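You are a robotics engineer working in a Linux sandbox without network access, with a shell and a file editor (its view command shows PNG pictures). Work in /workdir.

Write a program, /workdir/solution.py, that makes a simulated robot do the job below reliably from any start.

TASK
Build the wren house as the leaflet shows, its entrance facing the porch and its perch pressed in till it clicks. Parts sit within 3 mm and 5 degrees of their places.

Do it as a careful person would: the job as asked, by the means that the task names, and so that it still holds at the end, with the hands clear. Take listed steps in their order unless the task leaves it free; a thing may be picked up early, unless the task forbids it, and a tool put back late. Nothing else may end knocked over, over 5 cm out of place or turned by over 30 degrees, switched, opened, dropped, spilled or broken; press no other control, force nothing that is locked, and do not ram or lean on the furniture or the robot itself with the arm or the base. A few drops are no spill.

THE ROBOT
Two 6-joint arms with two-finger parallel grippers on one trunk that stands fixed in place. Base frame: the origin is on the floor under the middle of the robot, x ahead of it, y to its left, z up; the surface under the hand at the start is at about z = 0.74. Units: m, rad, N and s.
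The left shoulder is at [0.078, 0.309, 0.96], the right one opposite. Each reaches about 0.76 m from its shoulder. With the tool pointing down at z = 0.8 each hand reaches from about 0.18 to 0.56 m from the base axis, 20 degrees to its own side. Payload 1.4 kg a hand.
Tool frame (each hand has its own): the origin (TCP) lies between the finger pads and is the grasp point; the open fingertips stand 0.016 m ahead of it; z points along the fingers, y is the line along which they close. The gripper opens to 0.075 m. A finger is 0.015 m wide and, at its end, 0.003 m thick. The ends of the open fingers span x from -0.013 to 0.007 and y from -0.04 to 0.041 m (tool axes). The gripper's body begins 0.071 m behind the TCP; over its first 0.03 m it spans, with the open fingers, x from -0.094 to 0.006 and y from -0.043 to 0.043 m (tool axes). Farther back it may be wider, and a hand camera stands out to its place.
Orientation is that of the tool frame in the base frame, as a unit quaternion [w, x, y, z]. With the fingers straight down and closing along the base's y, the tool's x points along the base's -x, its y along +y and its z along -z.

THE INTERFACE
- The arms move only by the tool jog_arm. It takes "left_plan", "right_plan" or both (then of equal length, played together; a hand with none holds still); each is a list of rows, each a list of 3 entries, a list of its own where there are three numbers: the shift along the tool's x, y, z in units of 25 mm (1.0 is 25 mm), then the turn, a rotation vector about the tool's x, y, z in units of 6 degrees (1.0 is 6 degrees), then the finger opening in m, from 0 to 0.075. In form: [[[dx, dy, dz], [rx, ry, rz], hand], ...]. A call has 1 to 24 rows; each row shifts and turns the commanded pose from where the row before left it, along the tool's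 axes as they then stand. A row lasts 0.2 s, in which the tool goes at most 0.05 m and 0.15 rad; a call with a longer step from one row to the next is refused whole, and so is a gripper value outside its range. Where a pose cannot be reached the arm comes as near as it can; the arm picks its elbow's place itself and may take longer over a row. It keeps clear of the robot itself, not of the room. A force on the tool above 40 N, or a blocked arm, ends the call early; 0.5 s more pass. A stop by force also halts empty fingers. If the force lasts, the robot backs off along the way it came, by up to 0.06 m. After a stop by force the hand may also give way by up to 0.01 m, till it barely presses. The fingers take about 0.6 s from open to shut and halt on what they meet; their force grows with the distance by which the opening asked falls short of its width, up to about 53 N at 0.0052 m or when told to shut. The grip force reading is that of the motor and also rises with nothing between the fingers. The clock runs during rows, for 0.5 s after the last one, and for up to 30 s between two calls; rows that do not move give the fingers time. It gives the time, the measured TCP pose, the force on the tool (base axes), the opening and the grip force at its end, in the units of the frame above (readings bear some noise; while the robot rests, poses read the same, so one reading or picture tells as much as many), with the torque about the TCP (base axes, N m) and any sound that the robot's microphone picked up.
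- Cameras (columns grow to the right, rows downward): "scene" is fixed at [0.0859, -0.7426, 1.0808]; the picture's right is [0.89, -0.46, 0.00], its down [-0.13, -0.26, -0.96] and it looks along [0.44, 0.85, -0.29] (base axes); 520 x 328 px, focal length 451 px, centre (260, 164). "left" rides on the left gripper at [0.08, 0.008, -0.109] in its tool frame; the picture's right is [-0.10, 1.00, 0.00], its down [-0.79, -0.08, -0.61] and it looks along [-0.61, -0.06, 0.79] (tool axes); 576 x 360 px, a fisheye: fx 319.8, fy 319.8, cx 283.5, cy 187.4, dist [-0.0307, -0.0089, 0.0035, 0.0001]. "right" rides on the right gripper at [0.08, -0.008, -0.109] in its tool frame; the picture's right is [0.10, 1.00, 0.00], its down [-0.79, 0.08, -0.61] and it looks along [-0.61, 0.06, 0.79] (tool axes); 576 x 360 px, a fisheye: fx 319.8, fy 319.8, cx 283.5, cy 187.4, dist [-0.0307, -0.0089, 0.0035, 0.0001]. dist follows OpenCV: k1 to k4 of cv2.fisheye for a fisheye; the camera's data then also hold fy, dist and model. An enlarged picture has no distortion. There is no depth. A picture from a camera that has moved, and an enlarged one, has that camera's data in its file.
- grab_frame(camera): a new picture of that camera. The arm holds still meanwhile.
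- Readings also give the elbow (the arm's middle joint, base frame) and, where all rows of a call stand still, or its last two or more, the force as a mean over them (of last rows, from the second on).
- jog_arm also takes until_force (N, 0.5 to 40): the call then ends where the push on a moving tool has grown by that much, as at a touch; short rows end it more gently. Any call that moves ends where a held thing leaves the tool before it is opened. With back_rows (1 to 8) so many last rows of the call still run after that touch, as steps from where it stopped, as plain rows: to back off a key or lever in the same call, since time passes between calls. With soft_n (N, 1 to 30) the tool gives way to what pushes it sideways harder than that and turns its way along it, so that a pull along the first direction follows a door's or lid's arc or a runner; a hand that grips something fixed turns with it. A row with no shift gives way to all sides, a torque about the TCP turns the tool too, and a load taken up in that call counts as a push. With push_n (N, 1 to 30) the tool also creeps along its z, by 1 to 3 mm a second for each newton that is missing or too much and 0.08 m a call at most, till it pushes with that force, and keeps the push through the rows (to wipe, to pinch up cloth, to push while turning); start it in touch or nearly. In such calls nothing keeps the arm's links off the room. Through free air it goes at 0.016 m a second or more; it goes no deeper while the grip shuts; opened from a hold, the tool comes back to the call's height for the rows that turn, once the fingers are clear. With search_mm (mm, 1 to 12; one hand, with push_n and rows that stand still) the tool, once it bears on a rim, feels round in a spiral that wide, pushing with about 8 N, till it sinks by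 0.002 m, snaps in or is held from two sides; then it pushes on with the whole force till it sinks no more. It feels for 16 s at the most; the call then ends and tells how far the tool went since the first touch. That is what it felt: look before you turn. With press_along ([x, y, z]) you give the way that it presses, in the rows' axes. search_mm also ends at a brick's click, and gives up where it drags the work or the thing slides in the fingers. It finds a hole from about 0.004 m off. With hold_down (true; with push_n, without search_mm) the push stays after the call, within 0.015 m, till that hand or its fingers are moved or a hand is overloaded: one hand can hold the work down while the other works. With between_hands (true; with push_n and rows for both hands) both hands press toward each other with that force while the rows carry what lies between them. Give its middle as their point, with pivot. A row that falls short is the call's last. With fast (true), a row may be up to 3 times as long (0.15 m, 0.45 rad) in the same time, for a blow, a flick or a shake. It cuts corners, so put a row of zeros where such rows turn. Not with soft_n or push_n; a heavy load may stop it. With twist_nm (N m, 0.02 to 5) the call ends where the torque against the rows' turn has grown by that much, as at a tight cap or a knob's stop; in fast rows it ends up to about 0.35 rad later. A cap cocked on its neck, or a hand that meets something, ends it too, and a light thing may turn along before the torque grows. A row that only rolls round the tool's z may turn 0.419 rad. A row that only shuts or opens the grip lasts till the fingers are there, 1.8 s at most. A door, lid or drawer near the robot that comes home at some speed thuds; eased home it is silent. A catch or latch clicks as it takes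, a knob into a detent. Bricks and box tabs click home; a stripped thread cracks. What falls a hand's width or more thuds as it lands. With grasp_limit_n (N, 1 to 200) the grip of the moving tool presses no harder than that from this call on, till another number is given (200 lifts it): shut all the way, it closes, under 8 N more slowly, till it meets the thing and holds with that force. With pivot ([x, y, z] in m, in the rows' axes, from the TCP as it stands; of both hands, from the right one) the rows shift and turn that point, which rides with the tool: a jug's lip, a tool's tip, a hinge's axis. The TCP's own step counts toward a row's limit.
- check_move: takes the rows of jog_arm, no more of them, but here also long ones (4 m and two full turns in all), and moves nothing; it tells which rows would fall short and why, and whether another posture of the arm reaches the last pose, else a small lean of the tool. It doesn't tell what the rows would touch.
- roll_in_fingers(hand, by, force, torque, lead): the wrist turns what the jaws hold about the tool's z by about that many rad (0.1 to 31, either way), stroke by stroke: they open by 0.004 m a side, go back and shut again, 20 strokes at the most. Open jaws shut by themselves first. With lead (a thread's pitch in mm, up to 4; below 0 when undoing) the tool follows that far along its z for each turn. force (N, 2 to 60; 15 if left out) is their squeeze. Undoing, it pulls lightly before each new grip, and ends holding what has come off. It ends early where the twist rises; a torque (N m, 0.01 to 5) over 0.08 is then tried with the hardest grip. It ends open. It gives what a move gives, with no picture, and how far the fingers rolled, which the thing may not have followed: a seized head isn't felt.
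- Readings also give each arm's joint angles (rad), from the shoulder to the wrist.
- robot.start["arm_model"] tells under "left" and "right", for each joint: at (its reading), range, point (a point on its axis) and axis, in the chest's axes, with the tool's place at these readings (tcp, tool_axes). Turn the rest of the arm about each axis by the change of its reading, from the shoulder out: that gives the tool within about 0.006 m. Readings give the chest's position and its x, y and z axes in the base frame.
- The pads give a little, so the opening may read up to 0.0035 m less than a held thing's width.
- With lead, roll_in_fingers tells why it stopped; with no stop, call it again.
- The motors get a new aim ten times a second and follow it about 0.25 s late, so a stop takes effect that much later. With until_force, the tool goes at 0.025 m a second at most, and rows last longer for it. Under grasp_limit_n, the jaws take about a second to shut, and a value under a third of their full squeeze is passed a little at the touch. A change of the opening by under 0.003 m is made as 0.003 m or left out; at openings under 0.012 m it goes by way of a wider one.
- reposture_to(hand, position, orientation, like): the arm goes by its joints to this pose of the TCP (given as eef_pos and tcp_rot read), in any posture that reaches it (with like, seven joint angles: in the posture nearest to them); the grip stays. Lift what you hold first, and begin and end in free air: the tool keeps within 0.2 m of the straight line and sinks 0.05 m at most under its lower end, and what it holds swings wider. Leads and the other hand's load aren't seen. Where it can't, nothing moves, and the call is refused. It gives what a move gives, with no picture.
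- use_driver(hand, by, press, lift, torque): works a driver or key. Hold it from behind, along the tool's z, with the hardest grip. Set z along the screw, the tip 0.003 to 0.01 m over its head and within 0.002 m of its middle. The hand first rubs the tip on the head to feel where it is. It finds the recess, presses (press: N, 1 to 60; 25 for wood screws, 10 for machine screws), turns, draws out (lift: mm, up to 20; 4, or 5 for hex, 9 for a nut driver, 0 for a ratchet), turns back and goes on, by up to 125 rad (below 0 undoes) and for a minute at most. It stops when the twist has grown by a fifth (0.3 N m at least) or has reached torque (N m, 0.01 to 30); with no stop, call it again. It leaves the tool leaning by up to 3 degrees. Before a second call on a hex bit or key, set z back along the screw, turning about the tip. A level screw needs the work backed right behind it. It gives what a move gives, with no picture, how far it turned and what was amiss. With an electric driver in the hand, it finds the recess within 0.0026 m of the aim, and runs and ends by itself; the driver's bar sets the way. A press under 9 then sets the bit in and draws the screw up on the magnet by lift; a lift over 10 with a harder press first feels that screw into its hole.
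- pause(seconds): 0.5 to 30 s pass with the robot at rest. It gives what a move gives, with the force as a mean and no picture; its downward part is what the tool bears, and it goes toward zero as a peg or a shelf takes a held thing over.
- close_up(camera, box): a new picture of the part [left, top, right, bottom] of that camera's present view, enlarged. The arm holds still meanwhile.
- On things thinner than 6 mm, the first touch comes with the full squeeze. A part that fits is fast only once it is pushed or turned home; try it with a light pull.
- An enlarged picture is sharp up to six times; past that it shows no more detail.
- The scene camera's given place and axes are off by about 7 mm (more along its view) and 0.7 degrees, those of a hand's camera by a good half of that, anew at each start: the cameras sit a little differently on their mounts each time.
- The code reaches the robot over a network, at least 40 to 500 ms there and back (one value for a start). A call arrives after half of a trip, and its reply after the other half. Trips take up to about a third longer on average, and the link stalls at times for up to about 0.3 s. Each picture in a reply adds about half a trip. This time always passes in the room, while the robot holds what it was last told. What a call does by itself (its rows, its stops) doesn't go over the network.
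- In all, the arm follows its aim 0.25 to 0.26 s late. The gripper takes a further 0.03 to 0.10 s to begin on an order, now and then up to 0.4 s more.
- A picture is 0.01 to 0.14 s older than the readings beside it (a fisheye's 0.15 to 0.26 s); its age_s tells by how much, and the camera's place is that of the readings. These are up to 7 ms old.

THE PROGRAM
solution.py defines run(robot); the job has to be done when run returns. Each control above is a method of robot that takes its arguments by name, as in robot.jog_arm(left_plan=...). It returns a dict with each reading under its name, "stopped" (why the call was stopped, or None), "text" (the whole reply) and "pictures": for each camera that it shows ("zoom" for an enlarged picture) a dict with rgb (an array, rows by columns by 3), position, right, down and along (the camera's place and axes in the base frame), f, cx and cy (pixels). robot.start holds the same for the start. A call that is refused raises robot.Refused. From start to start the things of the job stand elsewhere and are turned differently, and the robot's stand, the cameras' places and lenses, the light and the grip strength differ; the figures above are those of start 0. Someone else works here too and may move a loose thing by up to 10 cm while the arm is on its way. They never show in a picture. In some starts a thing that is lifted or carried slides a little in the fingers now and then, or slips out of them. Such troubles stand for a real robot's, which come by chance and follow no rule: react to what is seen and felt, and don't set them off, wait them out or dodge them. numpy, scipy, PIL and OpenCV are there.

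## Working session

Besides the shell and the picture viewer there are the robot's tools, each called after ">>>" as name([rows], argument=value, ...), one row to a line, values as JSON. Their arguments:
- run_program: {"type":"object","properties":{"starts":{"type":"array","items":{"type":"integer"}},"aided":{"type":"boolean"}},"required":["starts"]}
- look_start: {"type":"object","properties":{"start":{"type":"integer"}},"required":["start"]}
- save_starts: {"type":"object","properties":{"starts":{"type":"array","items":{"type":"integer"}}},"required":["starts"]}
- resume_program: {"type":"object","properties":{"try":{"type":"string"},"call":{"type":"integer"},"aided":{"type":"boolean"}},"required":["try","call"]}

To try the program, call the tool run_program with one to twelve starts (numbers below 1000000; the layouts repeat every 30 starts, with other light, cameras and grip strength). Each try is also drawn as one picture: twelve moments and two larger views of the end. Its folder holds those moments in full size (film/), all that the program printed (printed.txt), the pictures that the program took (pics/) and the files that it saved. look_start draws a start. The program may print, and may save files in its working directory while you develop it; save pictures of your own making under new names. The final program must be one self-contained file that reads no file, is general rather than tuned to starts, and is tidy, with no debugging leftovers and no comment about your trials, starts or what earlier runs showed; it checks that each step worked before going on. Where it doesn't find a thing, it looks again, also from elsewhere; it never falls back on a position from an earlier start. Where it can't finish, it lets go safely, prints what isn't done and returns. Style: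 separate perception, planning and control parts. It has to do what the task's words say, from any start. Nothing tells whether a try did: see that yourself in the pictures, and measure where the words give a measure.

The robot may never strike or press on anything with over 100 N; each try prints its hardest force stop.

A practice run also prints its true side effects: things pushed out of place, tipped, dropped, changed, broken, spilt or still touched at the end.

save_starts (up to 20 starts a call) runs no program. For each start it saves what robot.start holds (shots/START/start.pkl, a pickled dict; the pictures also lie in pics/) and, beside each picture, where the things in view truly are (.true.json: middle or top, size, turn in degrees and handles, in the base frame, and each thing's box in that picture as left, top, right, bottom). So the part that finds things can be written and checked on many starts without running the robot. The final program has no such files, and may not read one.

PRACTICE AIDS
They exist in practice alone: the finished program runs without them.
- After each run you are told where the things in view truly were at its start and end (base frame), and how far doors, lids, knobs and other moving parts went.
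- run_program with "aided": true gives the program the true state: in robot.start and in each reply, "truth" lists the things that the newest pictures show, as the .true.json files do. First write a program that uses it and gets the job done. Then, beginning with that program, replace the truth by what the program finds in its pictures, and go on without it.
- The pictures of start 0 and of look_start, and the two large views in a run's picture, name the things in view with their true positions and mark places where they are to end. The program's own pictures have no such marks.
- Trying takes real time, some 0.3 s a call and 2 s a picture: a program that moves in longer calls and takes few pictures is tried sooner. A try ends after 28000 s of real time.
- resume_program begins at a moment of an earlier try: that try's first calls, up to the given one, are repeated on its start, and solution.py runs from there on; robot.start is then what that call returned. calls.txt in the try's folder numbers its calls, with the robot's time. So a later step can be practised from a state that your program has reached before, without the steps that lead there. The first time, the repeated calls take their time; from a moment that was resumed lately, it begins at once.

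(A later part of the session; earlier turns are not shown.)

>>> run_program(starts=[342,340,351,353,354,356,358,359,362,363,366,368], aided=false)

```text
start 342: the program ran to its end; ended at 482 s after 318 calls; force stops 0; side effects: none; picture: runs/051_start342/film.png
truly, at the start (base frame, m): wren house floor middle [0.389, -0.002, 0.749], turned -41.0 degrees; plain gable middle [0.552, 0.24, 0.828], turned -90.0 degrees; entrance gable middle [0.482, 0.24, 0.828], turned -90.0 degrees; wren house wall middle [0.407, 0.24, 0.803], turned -90.0 degrees; roof panel middle [0.524, -0.244, 0.759], turned -101.0 degrees; wren house wall middle [0.337, 0.24, 0.803], turned -90.0 degrees; roof panel middle [0.517, -0.4, 0.759], turned 112.0 degrees; ridge beam middle [0.356, -0.212, 0.758], turned 141.0 degrees; perch middle [0.387, -0.335, 0.755], turned 173.0 degrees; roof parts board middle [0.439, -0.312, 0.751], turned -90.0 degrees; slotted wall board middle [0.442, 0.24, 0.752], turned -90.0 degrees
truly, at the end (base frame, m): wren house floor middle [0.378, 0.008, 0.749], turned 150.0 degrees; plain gable middle [0.345, -0.047, 0.821], turned -30.0 degrees; entrance gable middle [0.396, 0.038, 0.821], turned 150.0 degrees; roof panel middle [0.415, -0.031, 0.868], turned -31.0 degrees; wren house wall middle [0.414, -0.03, 0.796], turned 60.0 degrees; roof panel middle [0.326, 0.022, 0.868], turned 149.0 degrees; ridge beam middle [0.37, -0.004, 0.892], turned 149.0 degrees; perch middle [0.406, 0.054, 0.794], turned -31.0 degrees; roof parts board middle [0.439, -0.312, 0.751], turned -90.0 degrees; slotted wall board middle [0.442, 0.24, 0.752], turned -90.0 degrees
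the perch slipped out of the fingers
The house is built, and the perch has clicked.

start 340: the program ran to its end; ended at 467 s after 302 calls; force stops 0; side effects: none; picture: runs/051_start340/film.png
truly, at the start (base frame, m): wren house floor middle [0.462, 0.196, 0.749], turned 26.0 degrees; plain gable middle [0.602, 0.44, 0.828], turned -90.0 degrees; entrance gable middle [0.532, 0.44, 0.828], turned -90.0 degrees; wren house wall middle [0.457, 0.44, 0.803], turned -90.0 degrees; roof panel middle [0.527, -0.02, 0.759], turned -20.0 degrees; wren house wall middle [0.387, 0.44, 0.803], turned -90.0 degrees; roof panel middle [0.568, -0.177, 0.759], turned 78.0 degrees; ridge beam middle [0.408, -0.065, 0.758], turned -3.0 degrees; perch middle [0.394, -0.225, 0.755], turned 89.0 degrees; slotted wall board middle [0.492, 0.44, 0.752], turned -90.0 degrees; roof parts board middle [0.485, -0.122, 0.751], turned -92.0 degrees
truly, at the end (base frame, m): wren house floor middle [0.464, 0.195, 0.749], turned 25.0 degrees; plain gable middle [0.437, 0.254, 0.821], turned -155.0 degrees; entrance gable middle [0.479, 0.165, 0.821], turned 25.0 degrees; wren house wall middle [0.503, 0.231, 0.796], turned 115.0 degrees; roof panel middle [0.504, 0.231, 0.868], turned 25.0 degrees; wren house wall middle [0.412, 0.188, 0.796], turned 115.0 degrees; roof panel middle [0.411, 0.187, 0.868], turned -155.0 degrees; ridge beam middle [0.458, 0.209, 0.892], turned 26.0 degrees; perch middle [0.487, 0.147, 0.794], turned -155.0 degrees; slotted wall board middle [0.492, 0.44, 0.752], turned -90.0 degrees
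the ridge beam slipped out of the fingers
The house is built, and the perch has clicked.

start 351: the program ran to its end; ended at 475 s after 299 calls; force stops 0; side effects: none; picture: runs/051_start351/film.png
truly, at the start (base frame, m): wren house floor middle [0.403, 0.093, 0.749], turned -46.0 degrees; plain gable middle [0.552, 0.34, 0.828], turned -90.0 degrees; entrance gable middle [0.482, 0.34, 0.828], turned -90.0 degrees; wren house wall middle [0.407, 0.34, 0.803], turned -90.0 degrees; roof panel middle [0.459, -0.125, 0.759], turned -94.0 degrees; wren house wall middle [0.337, 0.34, 0.803], turned -90.0 degrees; roof panel middle [0.453, -0.311, 0.759], turned -79.0 degrees; ridge beam middle [0.336, -0.178, 0.758], turned -3.0 degrees; perch middle [0.412, -0.225, 0.755], turned 178.0 degrees; roof parts board middle [0.434, -0.219, 0.751], turned -93.0 degrees; slotted wall board middle [0.442, 0.34, 0.752], turned -90.0 degrees
truly, at the end (base frame, m): wren house floor middle [0.407, 0.104, 0.749], turned 27.0 degrees; plain gable middle [0.378, 0.162, 0.821], turned -153.0 degrees; entrance gable middle [0.422, 0.073, 0.821], turned 27.0 degrees; wren house wall middle [0.445, 0.139, 0.796], turned 117.0 degrees; roof panel middle [0.446, 0.141, 0.868], turned 27.0 degrees; wren house wall middle [0.356, 0.095, 0.796], turned 117.0 degrees; roof panel middle [0.354, 0.094, 0.868], turned -153.0 degrees; ridge beam middle [0.401, 0.117, 0.892], turned 27.0 degrees; perch middle [0.431, 0.056, 0.794], turned -153.0 degrees; slotted wall board middle [0.442, 0.34, 0.752], turned -90.0 degrees; roof parts board middle [0.434, -0.219, 0.751], turned -93.0 degrees
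The house is built, and the perch has clicked.

start 353: the program ran to its end; ended at 486 s after 307 calls; force stops 0; side effects: none; picture: runs/051_start353/film.png
truly, at the start (base frame, m): wren house floor middle [0.42, 0.072, 0.749], turned -14.0 degrees; plain gable middle [0.551, 0.352, 0.828], turned -93.0 degrees; entrance gable middle [0.481, 0.356, 0.828], turned -93.0 degrees; wren house wall middle [0.406, 0.36, 0.803], turned -93.0 degrees; roof panel middle [0.47, -0.127, 0.759], turned 48.0 degrees; wren house wall middle [0.336, 0.363, 0.803], turned -93.0 degrees; roof panel middle [0.523, -0.327, 0.759], turned -12.0 degrees; ridge beam middle [0.339, -0.189, 0.758], turned 1.0 degrees; perch middle [0.393, -0.25, 0.755], turned -138.0 degrees; slotted wall board middle [0.441, 0.358, 0.752], turned -93.0 degrees; roof parts board middle [0.44, -0.223, 0.751], turned -89.0 degrees
truly, at the end (base frame, m): wren house floor middle [0.361, 0.049, 0.749], turned 150.0 degrees; plain gable middle [0.329, -0.007, 0.821], turned 150.0 degrees; entrance gable middle [0.378, 0.078, 0.821], turned 150.0 degrees; roof panel middle [0.309, 0.061, 0.868], turned 150.0 degrees; wren house wall middle [0.397, 0.011, 0.796], turned -120.0 degrees; roof panel middle [0.398, 0.01, 0.868], turned -30.0 degrees; ridge beam middle [0.353, 0.036, 0.892], turned -29.0 degrees; perch middle [0.387, 0.095, 0.794], turned 151.0 degrees; slotted wall board middle [0.441, 0.358, 0.752], turned -93.0 degrees; roof parts board middle [0.44, -0.222, 0.751], turned -89.0 degrees
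The house is built, and the perch has clicked.

start 354: the program ran to its end; ended at 420 s after 286 calls; force stops 0; side effects: none; picture: runs/051_start354/film.png
truly, at the start (base frame, m): wren house floor middle [0.474, 0.039, 0.749], turned 77.0 degrees; plain gable middle [0.548, 0.284, 0.828], turned -93.0 degrees; entrance gable middle [0.478, 0.287, 0.828], turned -93.0 degrees; wren house wall middle [0.403, 0.291, 0.803], turned -93.0 degrees; roof panel middle [0.477, -0.18, 0.759], turned -2.0 degrees; wren house wall middle [0.333, 0.294, 0.803], turned -93.0 degrees; roof panel middle [0.507, -0.333, 0.759], turned -84.0 degrees; ridge beam middle [0.342, -0.254, 0.758], turned 6.0 degrees; perch middle [0.397, -0.376, 0.755], turned -107.0 degrees; roof parts board middle [0.446, -0.278, 0.751], turned -84.0 degrees; slotted wall board middle [0.438, 0.289, 0.752], turned -93.0 degrees
truly, at the end (base frame, m): wren house floor middle [0.355, -0.022, 0.749], turned 14.0 degrees; plain gable middle [0.339, 0.041, 0.821], turned 14.0 degrees; entrance gable middle [0.364, -0.055, 0.821], turned 14.0 degrees; wren house wall middle [0.399, 0.005, 0.796], turned -76.0 degrees; roof panel middle [0.401, 0.006, 0.868], turned 15.0 degrees; wren house wall middle [0.303, -0.02, 0.796], turned -76.0 degrees; roof panel middle [0.301, -0.02, 0.868], turned -165.0 degrees; ridge beam middle [0.352, -0.007, 0.892], turned 15.0 degrees; perch middle [0.368, -0.073, 0.794], turned -167.0 degrees; slotted wall board middle [0.438, 0.289, 0.752], turned -93.0 degrees; roof parts board middle [0.446, -0.278, 0.751], turned -84.0 degrees
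the perch is not seen where it should be
The house is built, and the perch has clicked.

start 356: the program ran to its end; ended at 517 s after 272 calls; force stops 0; side effects: none; picture: runs/051_start356/film.png
truly, at the start (base frame, m): wren house floor middle [0.345, 0.093, 0.749], turned 36.0 degrees; plain gable middle [0.45, 0.403, 0.828], turned -88.0 degrees; entrance gable middle [0.38, 0.401, 0.828], turned -88.0 degrees; wren house wall middle [0.305, 0.398, 0.803], turned -88.0 degrees; roof panel middle [0.392, -0.14, 0.759], turned -93.0 degrees; wren house wall middle [0.235, 0.396, 0.803], turned -88.0 degrees; roof panel middle [0.386, -0.26, 0.759], turned -93.0 degrees; ridge beam middle [0.245, -0.131, 0.758], turned -30.0 degrees; perch middle [0.377, -0.199, 0.755], turned -72.0 degrees; roof parts board middle [0.334, -0.196, 0.751], turned -93.0 degrees; slotted wall board middle [0.34, 0.4, 0.752], turned -88.0 degrees; wren house leaflet middle [0.636, 0.062, 0.873], turned -85.0 degrees
truly, at the end (base frame, m): wren house floor middle [0.347, 0.089, 0.749], turned 34.0 degrees; plain gable middle [0.311, 0.143, 0.821], turned -146.0 degrees; entrance gable middle [0.367, 0.061, 0.821], turned 34.0 degrees; roof panel middle [0.381, 0.131, 0.868], turned 35.0 degrees; wren house wall middle [0.298, 0.073, 0.796], turned 124.0 degrees; roof panel middle [0.297, 0.073, 0.868], turned -145.0 degrees; ridge beam middle [0.339, 0.102, 0.892], turned 35.0 degrees; perch middle [0.378, 0.046, 0.794], turned -146.0 degrees; slotted wall board middle [0.34, 0.4, 0.752], turned -88.0 degrees; roof parts board middle [0.334, -0.196, 0.751], turned -93.0 degrees
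The house is built, and the perch has clicked.

start 358: the program ran to its end; ended at 461 s after 301 calls; force stops 0; side effects: none; picture: runs/051_start358/film.png
truly, at the start (base frame, m): wren house floor middle [0.477, 0.165, 0.749], turned 17.0 degrees; plain gable middle [0.552, 0.47, 0.828], turned -89.0 degrees; entrance gable middle [0.482, 0.469, 0.828], turned -89.0 degrees; wren house wall middle [0.407, 0.467, 0.803], turned -89.0 degrees; roof panel middle [0.453, -0.035, 0.759], turned -177.0 degrees; wren house wall middle [0.337, 0.466, 0.803], turned -89.0 degrees; roof panel middle [0.532, -0.206, 0.759], turned -119.0 degrees; ridge beam middle [0.341, -0.076, 0.758], turned 0.0 degrees; perch middle [0.405, -0.161, 0.755], turned -111.0 degrees; slotted wall board middle [0.442, 0.468, 0.752], turned -89.0 degrees; roof parts board middle [0.441, -0.111, 0.751], turned -90.0 degrees
truly, at the end (base frame, m): wren house floor middle [0.416, 0.154, 0.749], turned 120.0 degrees; plain gable middle [0.36, 0.123, 0.821], turned 120.0 degrees; entrance gable middle [0.446, 0.171, 0.821], turned 120.0 degrees; wren house wall middle [0.378, 0.19, 0.796], turned -150.0 degrees; roof panel middle [0.378, 0.192, 0.868], turned 120.0 degrees; wren house wall middle [0.428, 0.103, 0.796], turned -150.0 degrees; roof panel middle [0.429, 0.102, 0.868], turned -60.0 degrees; ridge beam middle [0.403, 0.147, 0.892], turned 120.0 degrees; perch middle [0.462, 0.181, 0.794], turned 120.0 degrees; slotted wall board middle [0.442, 0.468, 0.752], turned -89.0 degrees; roof parts board middle [0.441, -0.111, 0.751], turned -90.0 degrees
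The house is built, and the perch has clicked.

start 359: the program ran to its end; ended at 467 s after 294 calls; force stops 0; side effects: none; picture: runs/051_start359/film.png
truly, at the start (base frame, m): wren house floor middle [0.391, 0.012, 0.749], turned 43.0 degrees; plain gable middle [0.549, 0.302, 0.828], turned -87.0 degrees; entrance gable middle [0.479, 0.298, 0.828], turned -87.0 degrees; wren house wall middle [0.404, 0.294, 0.803], turned -87.0 degrees; roof panel middle [0.46, -0.218, 0.759], turned 176.0 degrees; wren house wall middle [0.334, 0.29, 0.803], turned -87.0 degrees; roof panel middle [0.485, -0.355, 0.759], turned -94.0 degrees; ridge beam middle [0.336, -0.249, 0.758], turned -4.0 degrees; perch middle [0.355, -0.378, 0.755], turned 50.0 degrees; roof parts board middle [0.434, -0.291, 0.751], turned -94.0 degrees; slotted wall board middle [0.439, 0.296, 0.752], turned -87.0 degrees
truly, at the end (base frame, m): wren house floor middle [0.385, 0.034, 0.749], turned 149.0 degrees; plain gable middle [0.352, -0.022, 0.821], turned -31.0 degrees; entrance gable middle [0.403, 0.063, 0.821], turned 149.0 degrees; roof panel middle [0.333, 0.047, 0.868], turned 149.0 degrees; wren house wall middle [0.421, -0.005, 0.796], turned 59.0 degrees; roof panel middle [0.422, -0.006, 0.868], turned -31.0 degrees; ridge beam middle [0.377, 0.021, 0.892], turned -30.0 degrees; perch middle [0.413, 0.08, 0.794], turned 149.0 degrees; slotted wall board middle [0.439, 0.296, 0.752], turned -87.0 degrees; roof parts board middle [0.434, -0.291, 0.751], turned -94.0 degrees
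The house is built, and the perch has clicked.

start 362: the program ran to its end; ended at 414 s after 247 calls; force stops 0; side effects: none; picture: runs/051_start362/film.png
truly, at the start (base frame, m): wren house floor middle [0.368, 0.057, 0.749], turned 31.0 degrees; plain gable middle [0.448, 0.349, 0.828], turned -82.0 degrees; entrance gable middle [0.379, 0.34, 0.828], turned -82.0 degrees; wren house wall middle [0.305, 0.329, 0.803], turned -82.0 degrees; roof panel middle [0.374, -0.161, 0.759], turned 82.0 degrees; wren house wall middle [0.235, 0.319, 0.803], turned -82.0 degrees; roof panel middle [0.409, -0.286, 0.759], turned -106.0 degrees; ridge beam middle [0.244, -0.185, 0.758], turned -1.0 degrees; perch middle [0.237, -0.3, 0.776], turned 89.0 degrees; roof parts board middle [0.343, -0.222, 0.751], turned -91.0 degrees; slotted wall board middle [0.339, 0.334, 0.752], turned -82.0 degrees
truly, at the end (base frame, m): wren house floor middle [0.37, 0.054, 0.749], turned 30.0 degrees; plain gable middle [0.338, 0.109, 0.821], turned -150.0 degrees; entrance gable middle [0.387, 0.024, 0.821], turned 30.0 degrees; wren house wall middle [0.319, 0.041, 0.796], turned -60.0 degrees; roof panel middle [0.407, 0.092, 0.868], turned 30.0 degrees; wren house wall middle [0.406, 0.092, 0.796], turned -60.0 degrees; roof panel middle [0.318, 0.041, 0.868], turned -150.0 degrees; ridge beam middle [0.362, 0.066, 0.892], turned 31.0 degrees; perch middle [0.397, 0.008, 0.794], turned -153.0 degrees; slotted wall board middle [0.339, 0.334, 0.752], turned -82.0 degrees; roof parts board middle [0.343, -0.222, 0.751], turned -91.0 degrees
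The house is built, and the perch has clicked.

start 363: the program ran to its end; ended at 548 s after 306 calls; force stops 0; side effects: none; picture: runs/051_start363/film.png
truly, at the start (base frame, m): wren house floor middle [0.53, 0.018, 0.749], turned 85.0 degrees; plain gable middle [0.602, 0.29, 0.828], turned -90.0 degrees; entrance gable middle [0.532, 0.29, 0.828], turned -90.0 degrees; wren house wall middle [0.457, 0.29, 0.803], turned -90.0 degrees; roof panel middle [0.533, -0.181, 0.759], turned -10.0 degrees; wren house wall middle [0.387, 0.29, 0.803], turned -90.0 degrees; roof panel middle [0.515, -0.367, 0.759], turned -63.0 degrees; ridge beam middle [0.395, -0.249, 0.758], turned -1.0 degrees; perch middle [0.462, -0.187, 0.755], turned -44.0 degrees; roof parts board middle [0.494, -0.286, 0.751], turned -91.0 degrees; slotted wall board middle [0.492, 0.29, 0.752], turned -90.0 degrees
truly, at the end (base frame, m): wren house floor middle [0.433, 0.033, 0.749], turned 148.0 degrees; plain gable middle [0.399, -0.021, 0.821], turned 148.0 degrees; entrance gable middle [0.452, 0.062, 0.821], turned 148.0 degrees; roof panel middle [0.382, 0.048, 0.868], turned 148.0 degrees; wren house wall middle [0.467, -0.006, 0.796], turned 58.0 degrees; roof panel middle [0.469, -0.007, 0.868], turned -32.0 degrees; ridge beam middle [0.425, 0.021, 0.892], turned -32.0 degrees; perch middle [0.462, 0.078, 0.794], turned -32.0 degrees; slotted wall board middle [0.492, 0.29, 0.752], turned -90.0 degrees; roof parts board middle [0.494, -0.286, 0.751], turned -91.0 degrees
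The house is built, and the perch has clicked.

start 366: the program ran to its end; ended at 424 s after 290 calls; force stops 0; side effects: none; picture: runs/051_start366/film.png
truly, at the start (base frame, m): wren house floor middle [0.525, 0.112, 0.749], turned 14.0 degrees; plain gable middle [0.601, 0.359, 0.828], turned -83.0 degrees; entrance gable middle [0.532, 0.351, 0.828], turned -83.0 degrees; wren house wall middle [0.457, 0.342, 0.803], turned -83.0 degrees; roof panel middle [0.559, -0.082, 0.759], turned 77.0 degrees; wren house wall middle [0.388, 0.334, 0.803], turned -83.0 degrees; roof panel middle [0.518, -0.242, 0.759], turned -93.0 degrees; ridge beam middle [0.39, -0.085, 0.758], turned -141.0 degrees; perch middle [0.499, -0.172, 0.755], turned 100.0 degrees; roof parts board middle [0.467, -0.178, 0.751], turned -93.0 degrees; slotted wall board middle [0.492, 0.346, 0.752], turned -83.0 degrees; green leaf cabochon middle [0.475, -0.256, 0.552], turned -6.0 degrees
truly, at the end (base frame, m): wren house floor middle [0.439, 0.086, 0.749], turned 30.0 degrees; plain gable middle [0.407, 0.143, 0.821], turned -150.0 degrees; entrance gable middle [0.456, 0.057, 0.821], turned 30.0 degrees; roof panel middle [0.476, 0.125, 0.868], turned 30.0 degrees; wren house wall middle [0.389, 0.075, 0.796], turned 120.0 degrees; roof panel middle [0.387, 0.074, 0.868], turned -150.0 degrees; ridge beam middle [0.432, 0.1, 0.892], turned -150.0 degrees; perch middle [0.466, 0.04, 0.794], turned 30.0 degrees; slotted wall board middle [0.492, 0.346, 0.752], turned -83.0 degrees; roof parts board middle [0.467, -0.178, 0.751], turned -93.0 degrees
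The house is built, and the perch has clicked.

start 368: the program ran to its end; ended at 457 s after 293 calls; force stops 0; side effects: none; picture: runs/051_start368/film.png
truly, at the start (base frame, m): wren house floor middle [0.439, 0.061, 0.749], turned -158.0 degrees; plain gable middle [0.552, 0.29, 0.828], turned -90.0 degrees; entrance gable middle [0.482, 0.29, 0.828], turned -90.0 degrees; wren house wall middle [0.407, 0.29, 0.803], turned -90.0 degrees; roof panel middle [0.48, -0.215, 0.759], turned 17.0 degrees; wren house wall middle [0.337, 0.29, 0.803], turned -90.0 degrees; roof panel middle [0.485, -0.365, 0.759], turned -96.0 degrees; ridge beam middle [0.341, -0.254, 0.758], turned -6.0 degrees; perch middle [0.376, -0.351, 0.755], turned 5.0 degrees; roof parts board middle [0.436, -0.299, 0.751], turned -96.0 degrees; slotted wall board middle [0.442, 0.29, 0.752], turned -90.0 degrees
truly, at the end (base frame, m): wren house floor middle [0.337, -0.038, 0.749], turned 0.0 degrees; plain gable middle [0.337, 0.027, 0.821], turned -180.0 degrees; entrance gable middle [0.337, -0.072, 0.821], turned 0.0 degrees; wren house wall middle [0.387, -0.023, 0.796], turned -90.0 degrees; roof panel middle [0.389, -0.022, 0.868], turned 0.0 degrees; wren house wall middle [0.287, -0.023, 0.796], turned -90.0 degrees; roof panel middle [0.286, -0.022, 0.868], turned -180.0 degrees; ridge beam middle [0.337, -0.023, 0.892], turned 1.0 degrees; perch middle [0.337, -0.091, 0.794], turned 0.0 degrees; roof parts board middle [0.436, -0.299, 0.751], turned -96.0 degrees; slotted wall board middle [0.442, 0.29, 0.752], turned -90.0 degrees
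the roof panel slipped out of the fingers
The house is built, and the perch has clicked.
```

```bash
cd /workdir; python dev/s.py 051 0 | grep -v "^ *$" | cut -c1-230
```

```text
051_start340  pla(1.1,0.2) wal(0.8,0.5) wal(0.4,0.2) ent(0.2,0.3) roo(1.4,0.4) roo(0.8,0.2) <thud>
  309.8 #194 DELIVER !! the ridge beam slipped out of the fingers
   rid(0.5,0.1) laydown <snap> perx2(0.7,1.3)
  457.1 #300 WITHDRAW !! The house is built, and the perch has clicked. | 457.1 #300 WITHDRAW
051_start342  pla(0.4,0.2) wal(0.5,0.1) wal(0.9,0.2) ent(0.3,0.1) roo(1.3,0.4) roo(1.1,0.1) rid(0.8,0.2) laydown
  342.8 #233 LAY_DOWN !! the perch slipped out of the fingers
   laydown <snap> perx2(1.1,0.2)
  472.6 #316 WITHDRAW !! The house is built, and the perch has clicked. | 472.6 #316 WITHDRAW
051_start351  pla(0.4,0.1) wal(0.3,0.2) wal(0.1,0.2) ent(0.3,0.1) roo(0.7,0.3) roo(1.8,0.2) rid(0.3,0.2) laydown <snap> perx2(4.9,0.9)
  464.7 #297 WITHDRAW !! The house is built, and the perch has clicked. | 464.7 #297 WITHDRAW
051_start353  pla(0.5,0.1) wal(0.4,0.3) wal(0.3,0.2) ent(0.9,0.1) roo(0.9,0.6) roox2(1.7,0.1) rid(1.1,0.3) laydown <snap> perx2(1.0,0.9)
  476.1 #305 WITHDRAW !! The house is built, and the perch has clicked. | 476.1 #305 WITHDRAW
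051_start354  pla(0.6,0.1) wal(0.4,0.2) wal(0.2,0.3) ent(0.3,0.3) roox2(0.9,0.3) roo(1.3,0.3) rid(0.3,0.2)
  328.3 #224 TAKE !! the perch is not seen where it should be
   <snap> perx2(1.1,0.8)
  409.9 #284 WITHDRAW !! The house is built, and the perch has clicked. | 409.9 #284 WITHDRAW
051_start356  pla(0.5,0.2) walx2(0.5,0.2) wal(0.4,0.3) ent(0.4,0.2) roo(0.8,0.2) roo(1.8,0.2) rid(0.2,0.2) <snap> perx2(1.0,0.2)
  506.6 #270 WITHDRAW !! The house is built, and the perch has clicked. | 506.6 #270 WITHDRAW
051_start358  pla(0.5,0.1) walx2(0.4,0.3) walx2(0.6,0.2) ent(0.3,0.2) roo(0.9,0.2) roo(0.9,0.2) rid(0.7,0.1) laydown <snap> perx2(1.3,1.3)
  449.4 #298 WITHDRAW !! The house is built, and the perch has clicked. | 449.4 #298 WITHDRAW
051_start359  pla(0.4,0.3) wal(0.4,0.2) wal(0.3,0.3) ent(0.5,0.2) roo(0.7,0.1) roo(1.2,0.3) rid(0.9,0.1) laydown <snap> perx2(0.7,0.6)
  457.9 #292 WITHDRAW !! The house is built, and the perch has clicked. | 457.9 #292 WITHDRAW
051_start362  pla(0.6,0.2) wal(0.2,0.4) wal(0.4,0.2) ent(0.5,0.1) roo(0.8,0.3) roo(1.0,0.1) rid(0.7,0.3) <snap> perx2(0.9,0.2)
  404.5 #245 WITHDRAW !! The house is built, and the perch has clicked. | 404.5 #245 WITHDRAW
051_start363  pla(0.4,0.3) wal(0.6,0.6) wal(0.6,0.2) ent(1.4,0.7) roo(0.9,0.2) roo(1.2,0.5) rid(1.0,0.2) laydown <snap> perx2(1.6,1.2)
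  537.9 #304 WITHDRAW !! The house is built, and the perch has clicked. | 537.9 #304 WITHDRAW
051_start366  pla(0.6,0.2) wal(0.2,0.1) wal(0.4,0.3) ent(0.5,0.1) roo(1.1,0.3) roo(1.2,0.1) rid(0.9,0.4) laydown <snap> perx2(1.2,0.6)
  413.9 #288 WITHDRAW !! The house is built, and the perch has clicked. | 413.9 #288 WITHDRAW
051_start368  plax2(0.7,0.3) wal(0.5,0.2) wal(0.3,0.3) ent(0.6,0.2) roo(1.1,0.4)
  285.6 #185 DELIVER !! the roof panel slipped out of the fingers
   roo(1.9,0.1) rid(0.5,0.4) <snap> perx2(1.5,0.2)
  446.4 #291 WITHDRAW !! The house is built, and the perch has clicked. | 446.4 #291 WITHDRAW
```

```bash
cd /workdir/dev; cat DROP.off; echo; echo '{"plain gable":0.25,"entrance gable":0.25,"wall":0.2,"roof panel":0.3,"ridge beam":0.35,"perch":0.4}' > DROP; cat DROP; tail -2 ../solution.py
```

```text
{"plain gable":0.35,"entrance gable":0.35,"wall":0.35,"roof panel":0.8,"ridge beam":0.5,"perch":0.4}

{"plain gable":0.25,"entrance gable":0.25,"wall":0.2,"roof panel":0.3,"ridge beam":0.35,"perch":0.4}

import sys; sys.path.insert(0,"/workdir/dev"); import hooks; run = hooks.wrap(globals())
```

>>> run_program(starts=[401,403,405,407,409,411,413,415,417,419], aided=true)

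```text
start 401: the program ran to its end; ended at 570 s after 361 calls; force stops 0; side effects: none; picture: runs/052_start401/film.png
truly, at the start (base frame, m): wren house floor middle [0.451, 0.011, 0.749], turned -80.0 degrees; plain gable middle [0.55, 0.325, 0.828], turned -90.0 degrees; entrance gable middle [0.48, 0.324, 0.828], turned -90.0 degrees; wren house wall middle [0.405, 0.324, 0.803], turned -90.0 degrees; roof panel middle [0.487, -0.216, 0.759], turned -89.0 degrees; wren house wall middle [0.335, 0.323, 0.803], turned -90.0 degrees; roof panel middle [0.511, -0.355, 0.759], turned 156.0 degrees; ridge beam middle [0.334, -0.216, 0.758], turned -156.0 degrees; perch middle [0.365, -0.377, 0.755], turned 104.0 degrees; roof parts board middle [0.433, -0.276, 0.751], turned -89.0 degrees; slotted wall board middle [0.44, 0.324, 0.752], turned -90.0 degrees
truly, at the end (base frame, m): wren house floor middle [0.378, 0.038, 0.749], turned 152.0 degrees; plain gable middle [0.348, -0.018, 0.821], turned -28.0 degrees; entrance gable middle [0.395, 0.069, 0.821], turned 152.0 degrees; wren house wall middle [0.327, 0.049, 0.796], turned 62.0 degrees; roof panel middle [0.416, 0.001, 0.868], turned -28.0 degrees; wren house wall middle [0.416, 0.002, 0.796], turned -118.0 degrees; roof panel middle [0.326, 0.049, 0.868], turned 152.0 degrees; ridge beam middle [0.371, 0.025, 0.892], turned -28.0 degrees; perch middle [0.404, 0.085, 0.794], turned 152.0 degrees; slotted wall board middle [0.44, 0.324, 0.752], turned -90.0 degrees; roof parts board middle [0.433, -0.276, 0.751], turned -89.0 degrees
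the roof panel slipped out of the fingers
the roof panel slipped out of the fingers
the roof panel is not seen where it should be
there is no free route
the perch slipped out of the fingers
The house is built, and the perch has clicked.

start 403: the program ran to its end; ended at 626 s after 373 calls; force stops 0; side effects: none; picture: runs/052_start403/film.png
truly, at the start (base frame, m): wren house floor middle [0.306, 0.092, 0.749], turned 50.0 degrees; plain gable middle [0.447, 0.375, 0.828], turned -93.0 degrees; entrance gable middle [0.377, 0.379, 0.828], turned -93.0 degrees; wren house wall middle [0.302, 0.384, 0.803], turned -93.0 degrees; roof panel middle [0.393, -0.119, 0.759], turned 57.0 degrees; wren house wall middle [0.232, 0.388, 0.803], turned -93.0 degrees; roof panel middle [0.419, -0.306, 0.759], turned 68.0 degrees; ridge beam middle [0.234, -0.128, 0.758], turned 172.0 degrees; perch middle [0.267, -0.302, 0.755], turned 58.0 degrees; roof parts board middle [0.338, -0.206, 0.751], turned -94.0 degrees; slotted wall board middle [0.337, 0.382, 0.752], turned -93.0 degrees; wren house leaflet middle [0.636, 0.046, 0.873], turned -95.0 degrees
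truly, at the end (base frame, m): wren house floor middle [0.319, 0.067, 0.749], turned 34.0 degrees; plain gable middle [0.282, 0.12, 0.821], turned -146.0 degrees; entrance gable middle [0.338, 0.038, 0.821], turned 34.0 degrees; wren house wall middle [0.352, 0.106, 0.796], turned -56.0 degrees; roof panel middle [0.353, 0.108, 0.868], turned 34.0 degrees; wren house wall middle [0.269, 0.051, 0.796], turned 124.0 degrees; roof panel middle [0.268, 0.05, 0.868], turned -146.0 degrees; ridge beam middle [0.31, 0.079, 0.892], turned -145.0 degrees; perch middle [0.349, 0.023, 0.794], turned -146.0 degrees; slotted wall board middle [0.337, 0.382, 0.752], turned -93.0 degrees; roof parts board middle [0.338, -0.206, 0.751], turned -94.0 degrees
the wall slipped out of the fingers
the wall slipped out of the fingers
the entrance gable slipped out of the fingers
the roof panel slipped out of the fingers
the perch slipped out of the fingers
The house is built, and the perch has clicked.

start 405: the program ran to its end; ended at 608 s after 389 calls; force stops 0; side effects: none; picture: runs/052_start405/film.png
truly, at the start (base frame, m): wren house floor middle [0.469, 0.113, 0.749], turned 74.0 degrees; plain gable middle [0.498, 0.351, 0.828], turned -92.0 degrees; entrance gable middle [0.428, 0.353, 0.828], turned -92.0 degrees; wren house wall middle [0.353, 0.356, 0.803], turned -92.0 degrees; roof panel middle [0.419, -0.149, 0.759], turned -8.0 degrees; wren house wall middle [0.283, 0.358, 0.803], turned -92.0 degrees; roof panel middle [0.461, -0.316, 0.759], turned 89.0 degrees; ridge beam middle [0.268, -0.15, 0.758], turned -169.0 degrees; perch middle [0.287, -0.301, 0.755], turned 52.0 degrees; roof parts board middle [0.376, -0.249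, 0.751], turned -84.0 degrees; slotted wall board middle [0.388, 0.354, 0.752], turned -92.0 degrees
truly, at the end (base frame, m): wren house floor middle [0.391, 0.112, 0.749], turned 46.0 degrees; plain gable middle [0.345, 0.157, 0.821], turned 46.0 degrees; entrance gable middle [0.416, 0.088, 0.821], turned 46.0 degrees; wren house wall middle [0.415, 0.158, 0.796], turned 136.0 degrees; roof panel middle [0.416, 0.159, 0.868], turned 46.0 degrees; wren house wall middle [0.345, 0.087, 0.796], turned -44.0 degrees; roof panel middle [0.345, 0.086, 0.868], turned -134.0 degrees; ridge beam middle [0.381, 0.123, 0.892], turned -134.0 degrees; perch middle [0.429, 0.075, 0.794], turned -135.0 degrees; slotted wall board middle [0.388, 0.354, 0.752], turned -92.0 degrees; roof parts board middle [0.376, -0.25, 0.751], turned -84.0 degrees
the plain gable slipped out of the fingers
the wall slipped out of the fingers
the roof panel slipped out of the fingers
the perch slipped out of the fingers
the perch is not seen where it should be
The house is built, and the perch has clicked.

start 407: the program ran to its end; ended at 511 s after 329 calls; force stops 0; side effects: none; picture: runs/052_start407/film.png
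truly, at the start (base frame, m): wren house floor middle [0.408, 0.097, 0.749], turned 44.0 degrees; plain gable middle [0.448, 0.344, 0.828], turned -91.0 degrees; entrance gable middle [0.378, 0.345, 0.828], turned -91.0 degrees; wren house wall middle [0.303, 0.346, 0.803], turned -91.0 degrees; roof panel middle [0.4, -0.117, 0.759], turned -168.0 degrees; wren house wall middle [0.233, 0.347, 0.803], turned -91.0 degrees; roof panel middle [0.303, -0.322, 0.759], turned 151.0 degrees; ridge beam middle [0.232, -0.131, 0.758], turned -3.0 degrees; perch middle [0.297, -0.138, 0.755], turned 1.0 degrees; roof parts board middle [0.338, -0.216, 0.751], turned -91.0 degrees; slotted wall board middle [0.338, 0.345, 0.752], turned -91.0 degrees; wren house leaflet middle [0.669, 0.08, 0.873], turned -86.0 degrees
truly, at the end (base frame, m): wren house floor middle [0.378, 0.095, 0.749], turned 60.0 degrees; plain gable middle [0.323, 0.128, 0.821], turned 60.0 degrees; entrance gable middle [0.408, 0.078, 0.821], turned 60.0 degrees; wren house wall middle [0.391, 0.146, 0.796], turned 150.0 degrees; roof panel middle [0.391, 0.147, 0.868], turned 60.0 degrees; wren house wall middle [0.34, 0.06, 0.796], turned 150.0 degrees; roof panel middle [0.339, 0.058, 0.868], turned -120.0 degrees; ridge beam middle [0.366, 0.103, 0.892], turned 60.0 degrees; perch middle [0.424, 0.069, 0.794], turned -121.0 degrees; slotted wall board middle [0.338, 0.345, 0.752], turned -91.0 degrees; roof parts board middle [0.338, -0.217, 0.751], turned -91.0 degrees
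the roof panel slipped out of the fingers
The house is built, and the perch has clicked.

start 409: the program ran to its end; ended at 827 s after 540 calls; force stops 0; side effects: none; picture: runs/052_start409/film.png
truly, at the start (base frame, m): wren house floor middle [0.402, 0.09, 0.749], turned 37.0 degrees; plain gable middle [0.499, 0.335, 0.828], turned -96.0 degrees; entrance gable middle [0.429, 0.342, 0.828], turned -96.0 degrees; wren house wall middle [0.354, 0.349, 0.803], turned -96.0 degrees; roof panel middle [0.406, -0.126, 0.759], turned -123.0 degrees; wren house wall middle [0.285, 0.356, 0.803], turned -96.0 degrees; roof panel middle [0.444, -0.316, 0.759], turned -26.0 degrees; ridge beam middle [0.291, -0.203, 0.758], turned 6.0 degrees; perch middle [0.298, -0.318, 0.776], turned 96.0 degrees; roof parts board middle [0.394, -0.228, 0.751], turned -84.0 degrees; slotted wall board middle [0.389, 0.346, 0.752], turned -96.0 degrees
truly, at the end (base frame, m): wren house floor middle [0.402, 0.09, 0.749], turned 37.0 degrees; plain gable middle [0.363, 0.142, 0.821], turned -143.0 degrees; entrance gable middle [0.424, 0.062, 0.821], turned 37.0 degrees; wren house wall middle [0.433, 0.132, 0.796], turned 127.0 degrees; roof panel middle [0.434, 0.133, 0.868], turned 37.0 degrees; wren house wall middle [0.353, 0.072, 0.796], turned 127.0 degrees; roof panel middle [0.353, 0.071, 0.868], turned -143.0 degrees; ridge beam middle [0.371, -0.015, 0.76], turned -142.0 degrees; perch middle [0.298, -0.318, 0.776], turned 96.0 degrees; slotted wall board middle [0.389, 0.346, 0.752], turned -96.0 degrees; roof parts board middle [0.394, -0.228, 0.751], turned -84.0 degrees
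a move was refused: row 1 steps farther than a row can; nothing moved
the entrance gable is not seen where it should be
the entrance gable is not seen where it should be
the entrance gable does not go in
the entrance gable is not seen where it should be
the ridge beam slipped out of the fingers
the ridge beam can be neither taken nor pushed
the ridge beam can be neither taken nor pushed
the ridge beam can be neither taken nor pushed
the fingers missed the ridge beam
the ridge beam can be neither taken nor pushed
the ridge beam is not seen where it should be
the ridge beam can be neither taken nor pushed
the ridge beam is not seen where it should be
the fingers missed the ridge beam
the ridge beam is not seen where it should be
Not in place: ridge beam, perch.

start 411: the program ran to its end; ended at 605 s after 360 calls; force stops 0; side effects: none; picture: runs/052_start411/film.png
truly, at the start (base frame, m): wren house floor middle [0.403, 0.093, 0.749], turned -46.0 degrees; plain gable middle [0.552, 0.34, 0.828], turned -90.0 degrees; entrance gable middle [0.482, 0.34, 0.828], turned -90.0 degrees; wren house wall middle [0.407, 0.34, 0.803], turned -90.0 degrees; roof panel middle [0.459, -0.125, 0.759], turned -94.0 degrees; wren house wall middle [0.337, 0.34, 0.803], turned -90.0 degrees; roof panel middle [0.453, -0.311, 0.759], turned -79.0 degrees; ridge beam middle [0.336, -0.178, 0.758], turned -3.0 degrees; perch middle [0.412, -0.225, 0.755], turned 178.0 degrees; roof parts board middle [0.434, -0.219, 0.751], turned -93.0 degrees; slotted wall board middle [0.442, 0.34, 0.752], turned -90.0 degrees
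truly, at the end (base frame, m): wren house floor middle [0.41, 0.101, 0.749], turned 28.0 degrees; plain gable middle [0.38, 0.158, 0.821], turned 28.0 degrees; entrance gable middle [0.426, 0.07, 0.821], turned 28.0 degrees; wren house wall middle [0.447, 0.137, 0.796], turned 118.0 degrees; roof panel middle [0.448, 0.138, 0.868], turned 28.0 degrees; wren house wall middle [0.359, 0.09, 0.796], turned 118.0 degrees; roof panel middle [0.357, 0.09, 0.868], turned -152.0 degrees; ridge beam middle [0.403, 0.114, 0.892], turned 29.0 degrees; perch middle [0.435, 0.054, 0.794], turned -152.0 degrees; slotted wall board middle [0.442, 0.34, 0.752], turned -90.0 degrees; roof parts board middle [0.434, -0.219, 0.751], turned -93.0 degrees
a straight move is out of reach
the wall slipped out of the fingers
the roof panel slipped out of the fingers
the perch slipped out of the fingers
The house is built, and the perch has clicked.

start 413: the program ran to its end; ended at 487 s after 332 calls; force stops 0; side effects: none; picture: runs/052_start413/film.png
truly, at the start (base frame, m): wren house floor middle [0.42, 0.072, 0.749], turned -14.0 degrees; plain gable middle [0.551, 0.352, 0.828], turned -93.0 degrees; entrance gable middle [0.481, 0.356, 0.828], turned -93.0 degrees; wren house wall middle [0.406, 0.36, 0.803], turned -93.0 degrees; roof panel middle [0.47, -0.127, 0.759], turned 48.0 degrees; wren house wall middle [0.336, 0.363, 0.803], turned -93.0 degrees; roof panel middle [0.523, -0.327, 0.759], turned -12.0 degrees; ridge beam middle [0.339, -0.189, 0.758], turned 1.0 degrees; perch middle [0.393, -0.25, 0.755], turned -138.0 degrees; roof parts board middle [0.44, -0.223, 0.751], turned -89.0 degrees; slotted wall board middle [0.441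, 0.358, 0.752], turned -93.0 degrees; wren house leaflet middle [0.726, 0.181, 0.873], turned -87.0 degrees
truly, at the end (base frame, m): wren house floor middle [0.367, 0.049, 0.749], turned 149.0 degrees; plain gable middle [0.335, -0.007, 0.821], turned 149.0 degrees; entrance gable middle [0.385, 0.079, 0.821], turned 149.0 degrees; wren house wall middle [0.317, 0.062, 0.796], turned 59.0 degrees; roof panel middle [0.316, 0.062, 0.868], turned 149.0 degrees; wren house wall middle [0.403, 0.011, 0.796], turned -121.0 degrees; roof panel middle [0.405, 0.01, 0.868], turned -31.0 degrees; ridge beam middle [0.36, 0.036, 0.892], turned -30.0 degrees; perch middle [0.395, 0.095, 0.794], turned 149.0 degrees; slotted wall board middle [0.441, 0.358, 0.752], turned -93.0 degrees; roof parts board middle [0.44, -0.223, 0.751], turned -89.0 degrees
the perch is not seen where it should be
The house is built, and the perch has clicked.

start 415: the program ran to its end; ended at 754 s after 420 calls; force stops 0; side effects: none; picture: runs/052_start415/film.png
truly, at the start (base frame, m): wren house floor middle [0.29, 0.136, 0.749], turned 89.0 degrees; plain gable middle [0.452, 0.39, 0.828], turned -90.0 degrees; entrance gable middle [0.382, 0.39, 0.828], turned -90.0 degrees; wren house wall middle [0.307, 0.39, 0.803], turned -90.0 degrees; roof panel middle [0.397, -0.111, 0.759], turned -90.0 degrees; wren house wall middle [0.237, 0.39, 0.803], turned -90.0 degrees; roof panel middle [0.366, -0.231, 0.759], turned -108.0 degrees; ridge beam middle [0.242, -0.135, 0.758], turned 0.0 degrees; perch middle [0.27, -0.242, 0.755], turned 11.0 degrees; slotted wall board middle [0.342, 0.39, 0.752], turned -90.0 degrees; roof parts board middle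 [0.342, -0.17, 0.751], turned -90.0 degrees
truly, at the end (base frame, m): wren house floor middle [0.302, 0.143, 0.749], turned 177.0 degrees; plain gable middle [0.299, 0.079, 0.821], turned 177.0 degrees; entrance gable middle [0.303, 0.178, 0.821], turned 177.0 degrees; wren house wall middle [0.251, 0.131, 0.796], turned 87.0 degrees; roof panel middle [0.352, 0.126, 0.868], turned -3.0 degrees; wren house wall middle [0.351, 0.126, 0.796], turned -93.0 degrees; roof panel middle [0.249, 0.13, 0.868], turned 177.0 degrees; ridge beam middle [0.3, 0.128, 0.892], turned -2.0 degrees; perch middle [0.304, 0.197, 0.794], turned -3.0 degrees; slotted wall board middle [0.342, 0.39, 0.752], turned -90.0 degrees; roof parts board middle [0.342, -0.17, 0.751], turned -90.0 degrees
the plain gable slipped out of the fingers
the wall slipped out of the fingers
the wall is not seen where it should be
there is no free route
there is no free route
there is no free route
there is no free route
there is no free route
there is no free route
there is no free route
there is no free route
there is no free route
there is no free route
there is no free route
there is no free route
there is no free route
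there is no free route
there is no free route
there is no free route
the roof panel slipped out of the fingers
the perch slipped out of the fingers
the perch is not seen where it should be
The house is built, and the perch has clicked.

start 417: the program ran to its end; ended at 559 s after 355 calls; force stops 0; side effects: none; picture: runs/052_start417/film.png
truly, at the start (base frame, m): wren house floor middle [0.456, -0.004, 0.749], turned 10.0 degrees; plain gable middle [0.551, 0.284, 0.828], turned -94.0 degrees; entrance gable middle [0.481, 0.29, 0.828], turned -94.0 degrees; wren house wall middle [0.406, 0.295, 0.803], turned -94.0 degrees; roof panel middle [0.388, -0.186, 0.759], turned 100.0 degrees; wren house wall middle [0.336, 0.301, 0.803], turned -94.0 degrees; roof panel middle [0.545, -0.359, 0.759], turned 123.0 degrees; ridge beam middle [0.353, -0.316, 0.758], turned -81.0 degrees; perch middle [0.385, -0.365, 0.755], turned -123.0 degrees; slotted wall board middle [0.441, 0.293, 0.752], turned -94.0 degrees; roof parts board middle [0.449, -0.282, 0.751], turned -87.0 degrees
truly, at the end (base frame, m): wren house floor middle [0.355, -0.037, 0.749], turned 14.0 degrees; plain gable middle [0.34, 0.025, 0.821], turned 14.0 degrees; entrance gable middle [0.363, -0.071, 0.821], turned 14.0 degrees; wren house wall middle [0.4, -0.011, 0.796], turned 104.0 degrees; roof panel middle [0.402, -0.01, 0.868], turned 14.0 degrees; wren house wall middle [0.303, -0.035, 0.796], turned 104.0 degrees; roof panel middle [0.302, -0.035, 0.868], turned -166.0 degrees; ridge beam middle [0.352, -0.023, 0.892], turned 14.0 degrees; perch middle [0.368, -0.089, 0.794], turned -166.0 degrees; slotted wall board middle [0.441, 0.293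, 0.752], turned -94.0 degrees; roof parts board middle [0.448, -0.282, 0.751], turned -87.0 degrees
the wall slipped out of the fingers
the ridge beam slipped out of the fingers
The house is built, and the perch has clicked.

start 419: the program ran to its end; ended at 644 s after 383 calls; force stops 0; side effects: none; picture: runs/052_start419/film.png
truly, at the start (base frame, m): wren house floor middle [0.391, 0.012, 0.749], turned 43.0 degrees; plain gable middle [0.549, 0.302, 0.828], turned -87.0 degrees; entrance gable middle [0.479, 0.298, 0.828], turned -87.0 degrees; wren house wall middle [0.404, 0.294, 0.803], turned -87.0 degrees; roof panel middle [0.46, -0.218, 0.759], turned 176.0 degrees; wren house wall middle [0.334, 0.29, 0.803], turned -87.0 degrees; roof panel middle [0.485, -0.355, 0.759], turned -94.0 degrees; ridge beam middle [0.336, -0.249, 0.758], turned -4.0 degrees; perch middle [0.355, -0.378, 0.755], turned 50.0 degrees; roof parts board middle [0.434, -0.291, 0.751], turned -94.0 degrees; slotted wall board middle [0.439, 0.296, 0.752], turned -87.0 degrees
truly, at the end (base frame, m): wren house floor middle [0.386, 0.039, 0.749], turned 149.0 degrees; plain gable middle [0.352, -0.016, 0.821], turned -31.0 degrees; entrance gable middle [0.404, 0.068, 0.821], turned 149.0 degrees; wren house wall middle [0.336, 0.052, 0.796], turned -121.0 degrees; roof panel middle [0.334, 0.053, 0.868], turned 149.0 degrees; roof panel middle [0.422, -0.001, 0.868], turned -31.0 degrees; ridge beam middle [0.378, 0.026, 0.892], turned -31.0 degrees; perch middle [0.413, 0.084, 0.794], turned 149.0 degrees; slotted wall board middle [0.439, 0.296, 0.752], turned -87.0 degrees; roof parts board middle [0.434, -0.291, 0.751], turned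 -94.0 degrees
the roof panel slipped out of the fingers
the ridge beam slipped out of the fingers
the ridge beam slipped out of the fingers
the ridge beam is not seen where it should be
the perch slipped out of the fingers
the perch is not seen where it should be
The house is built, and the perch has clicked.
```

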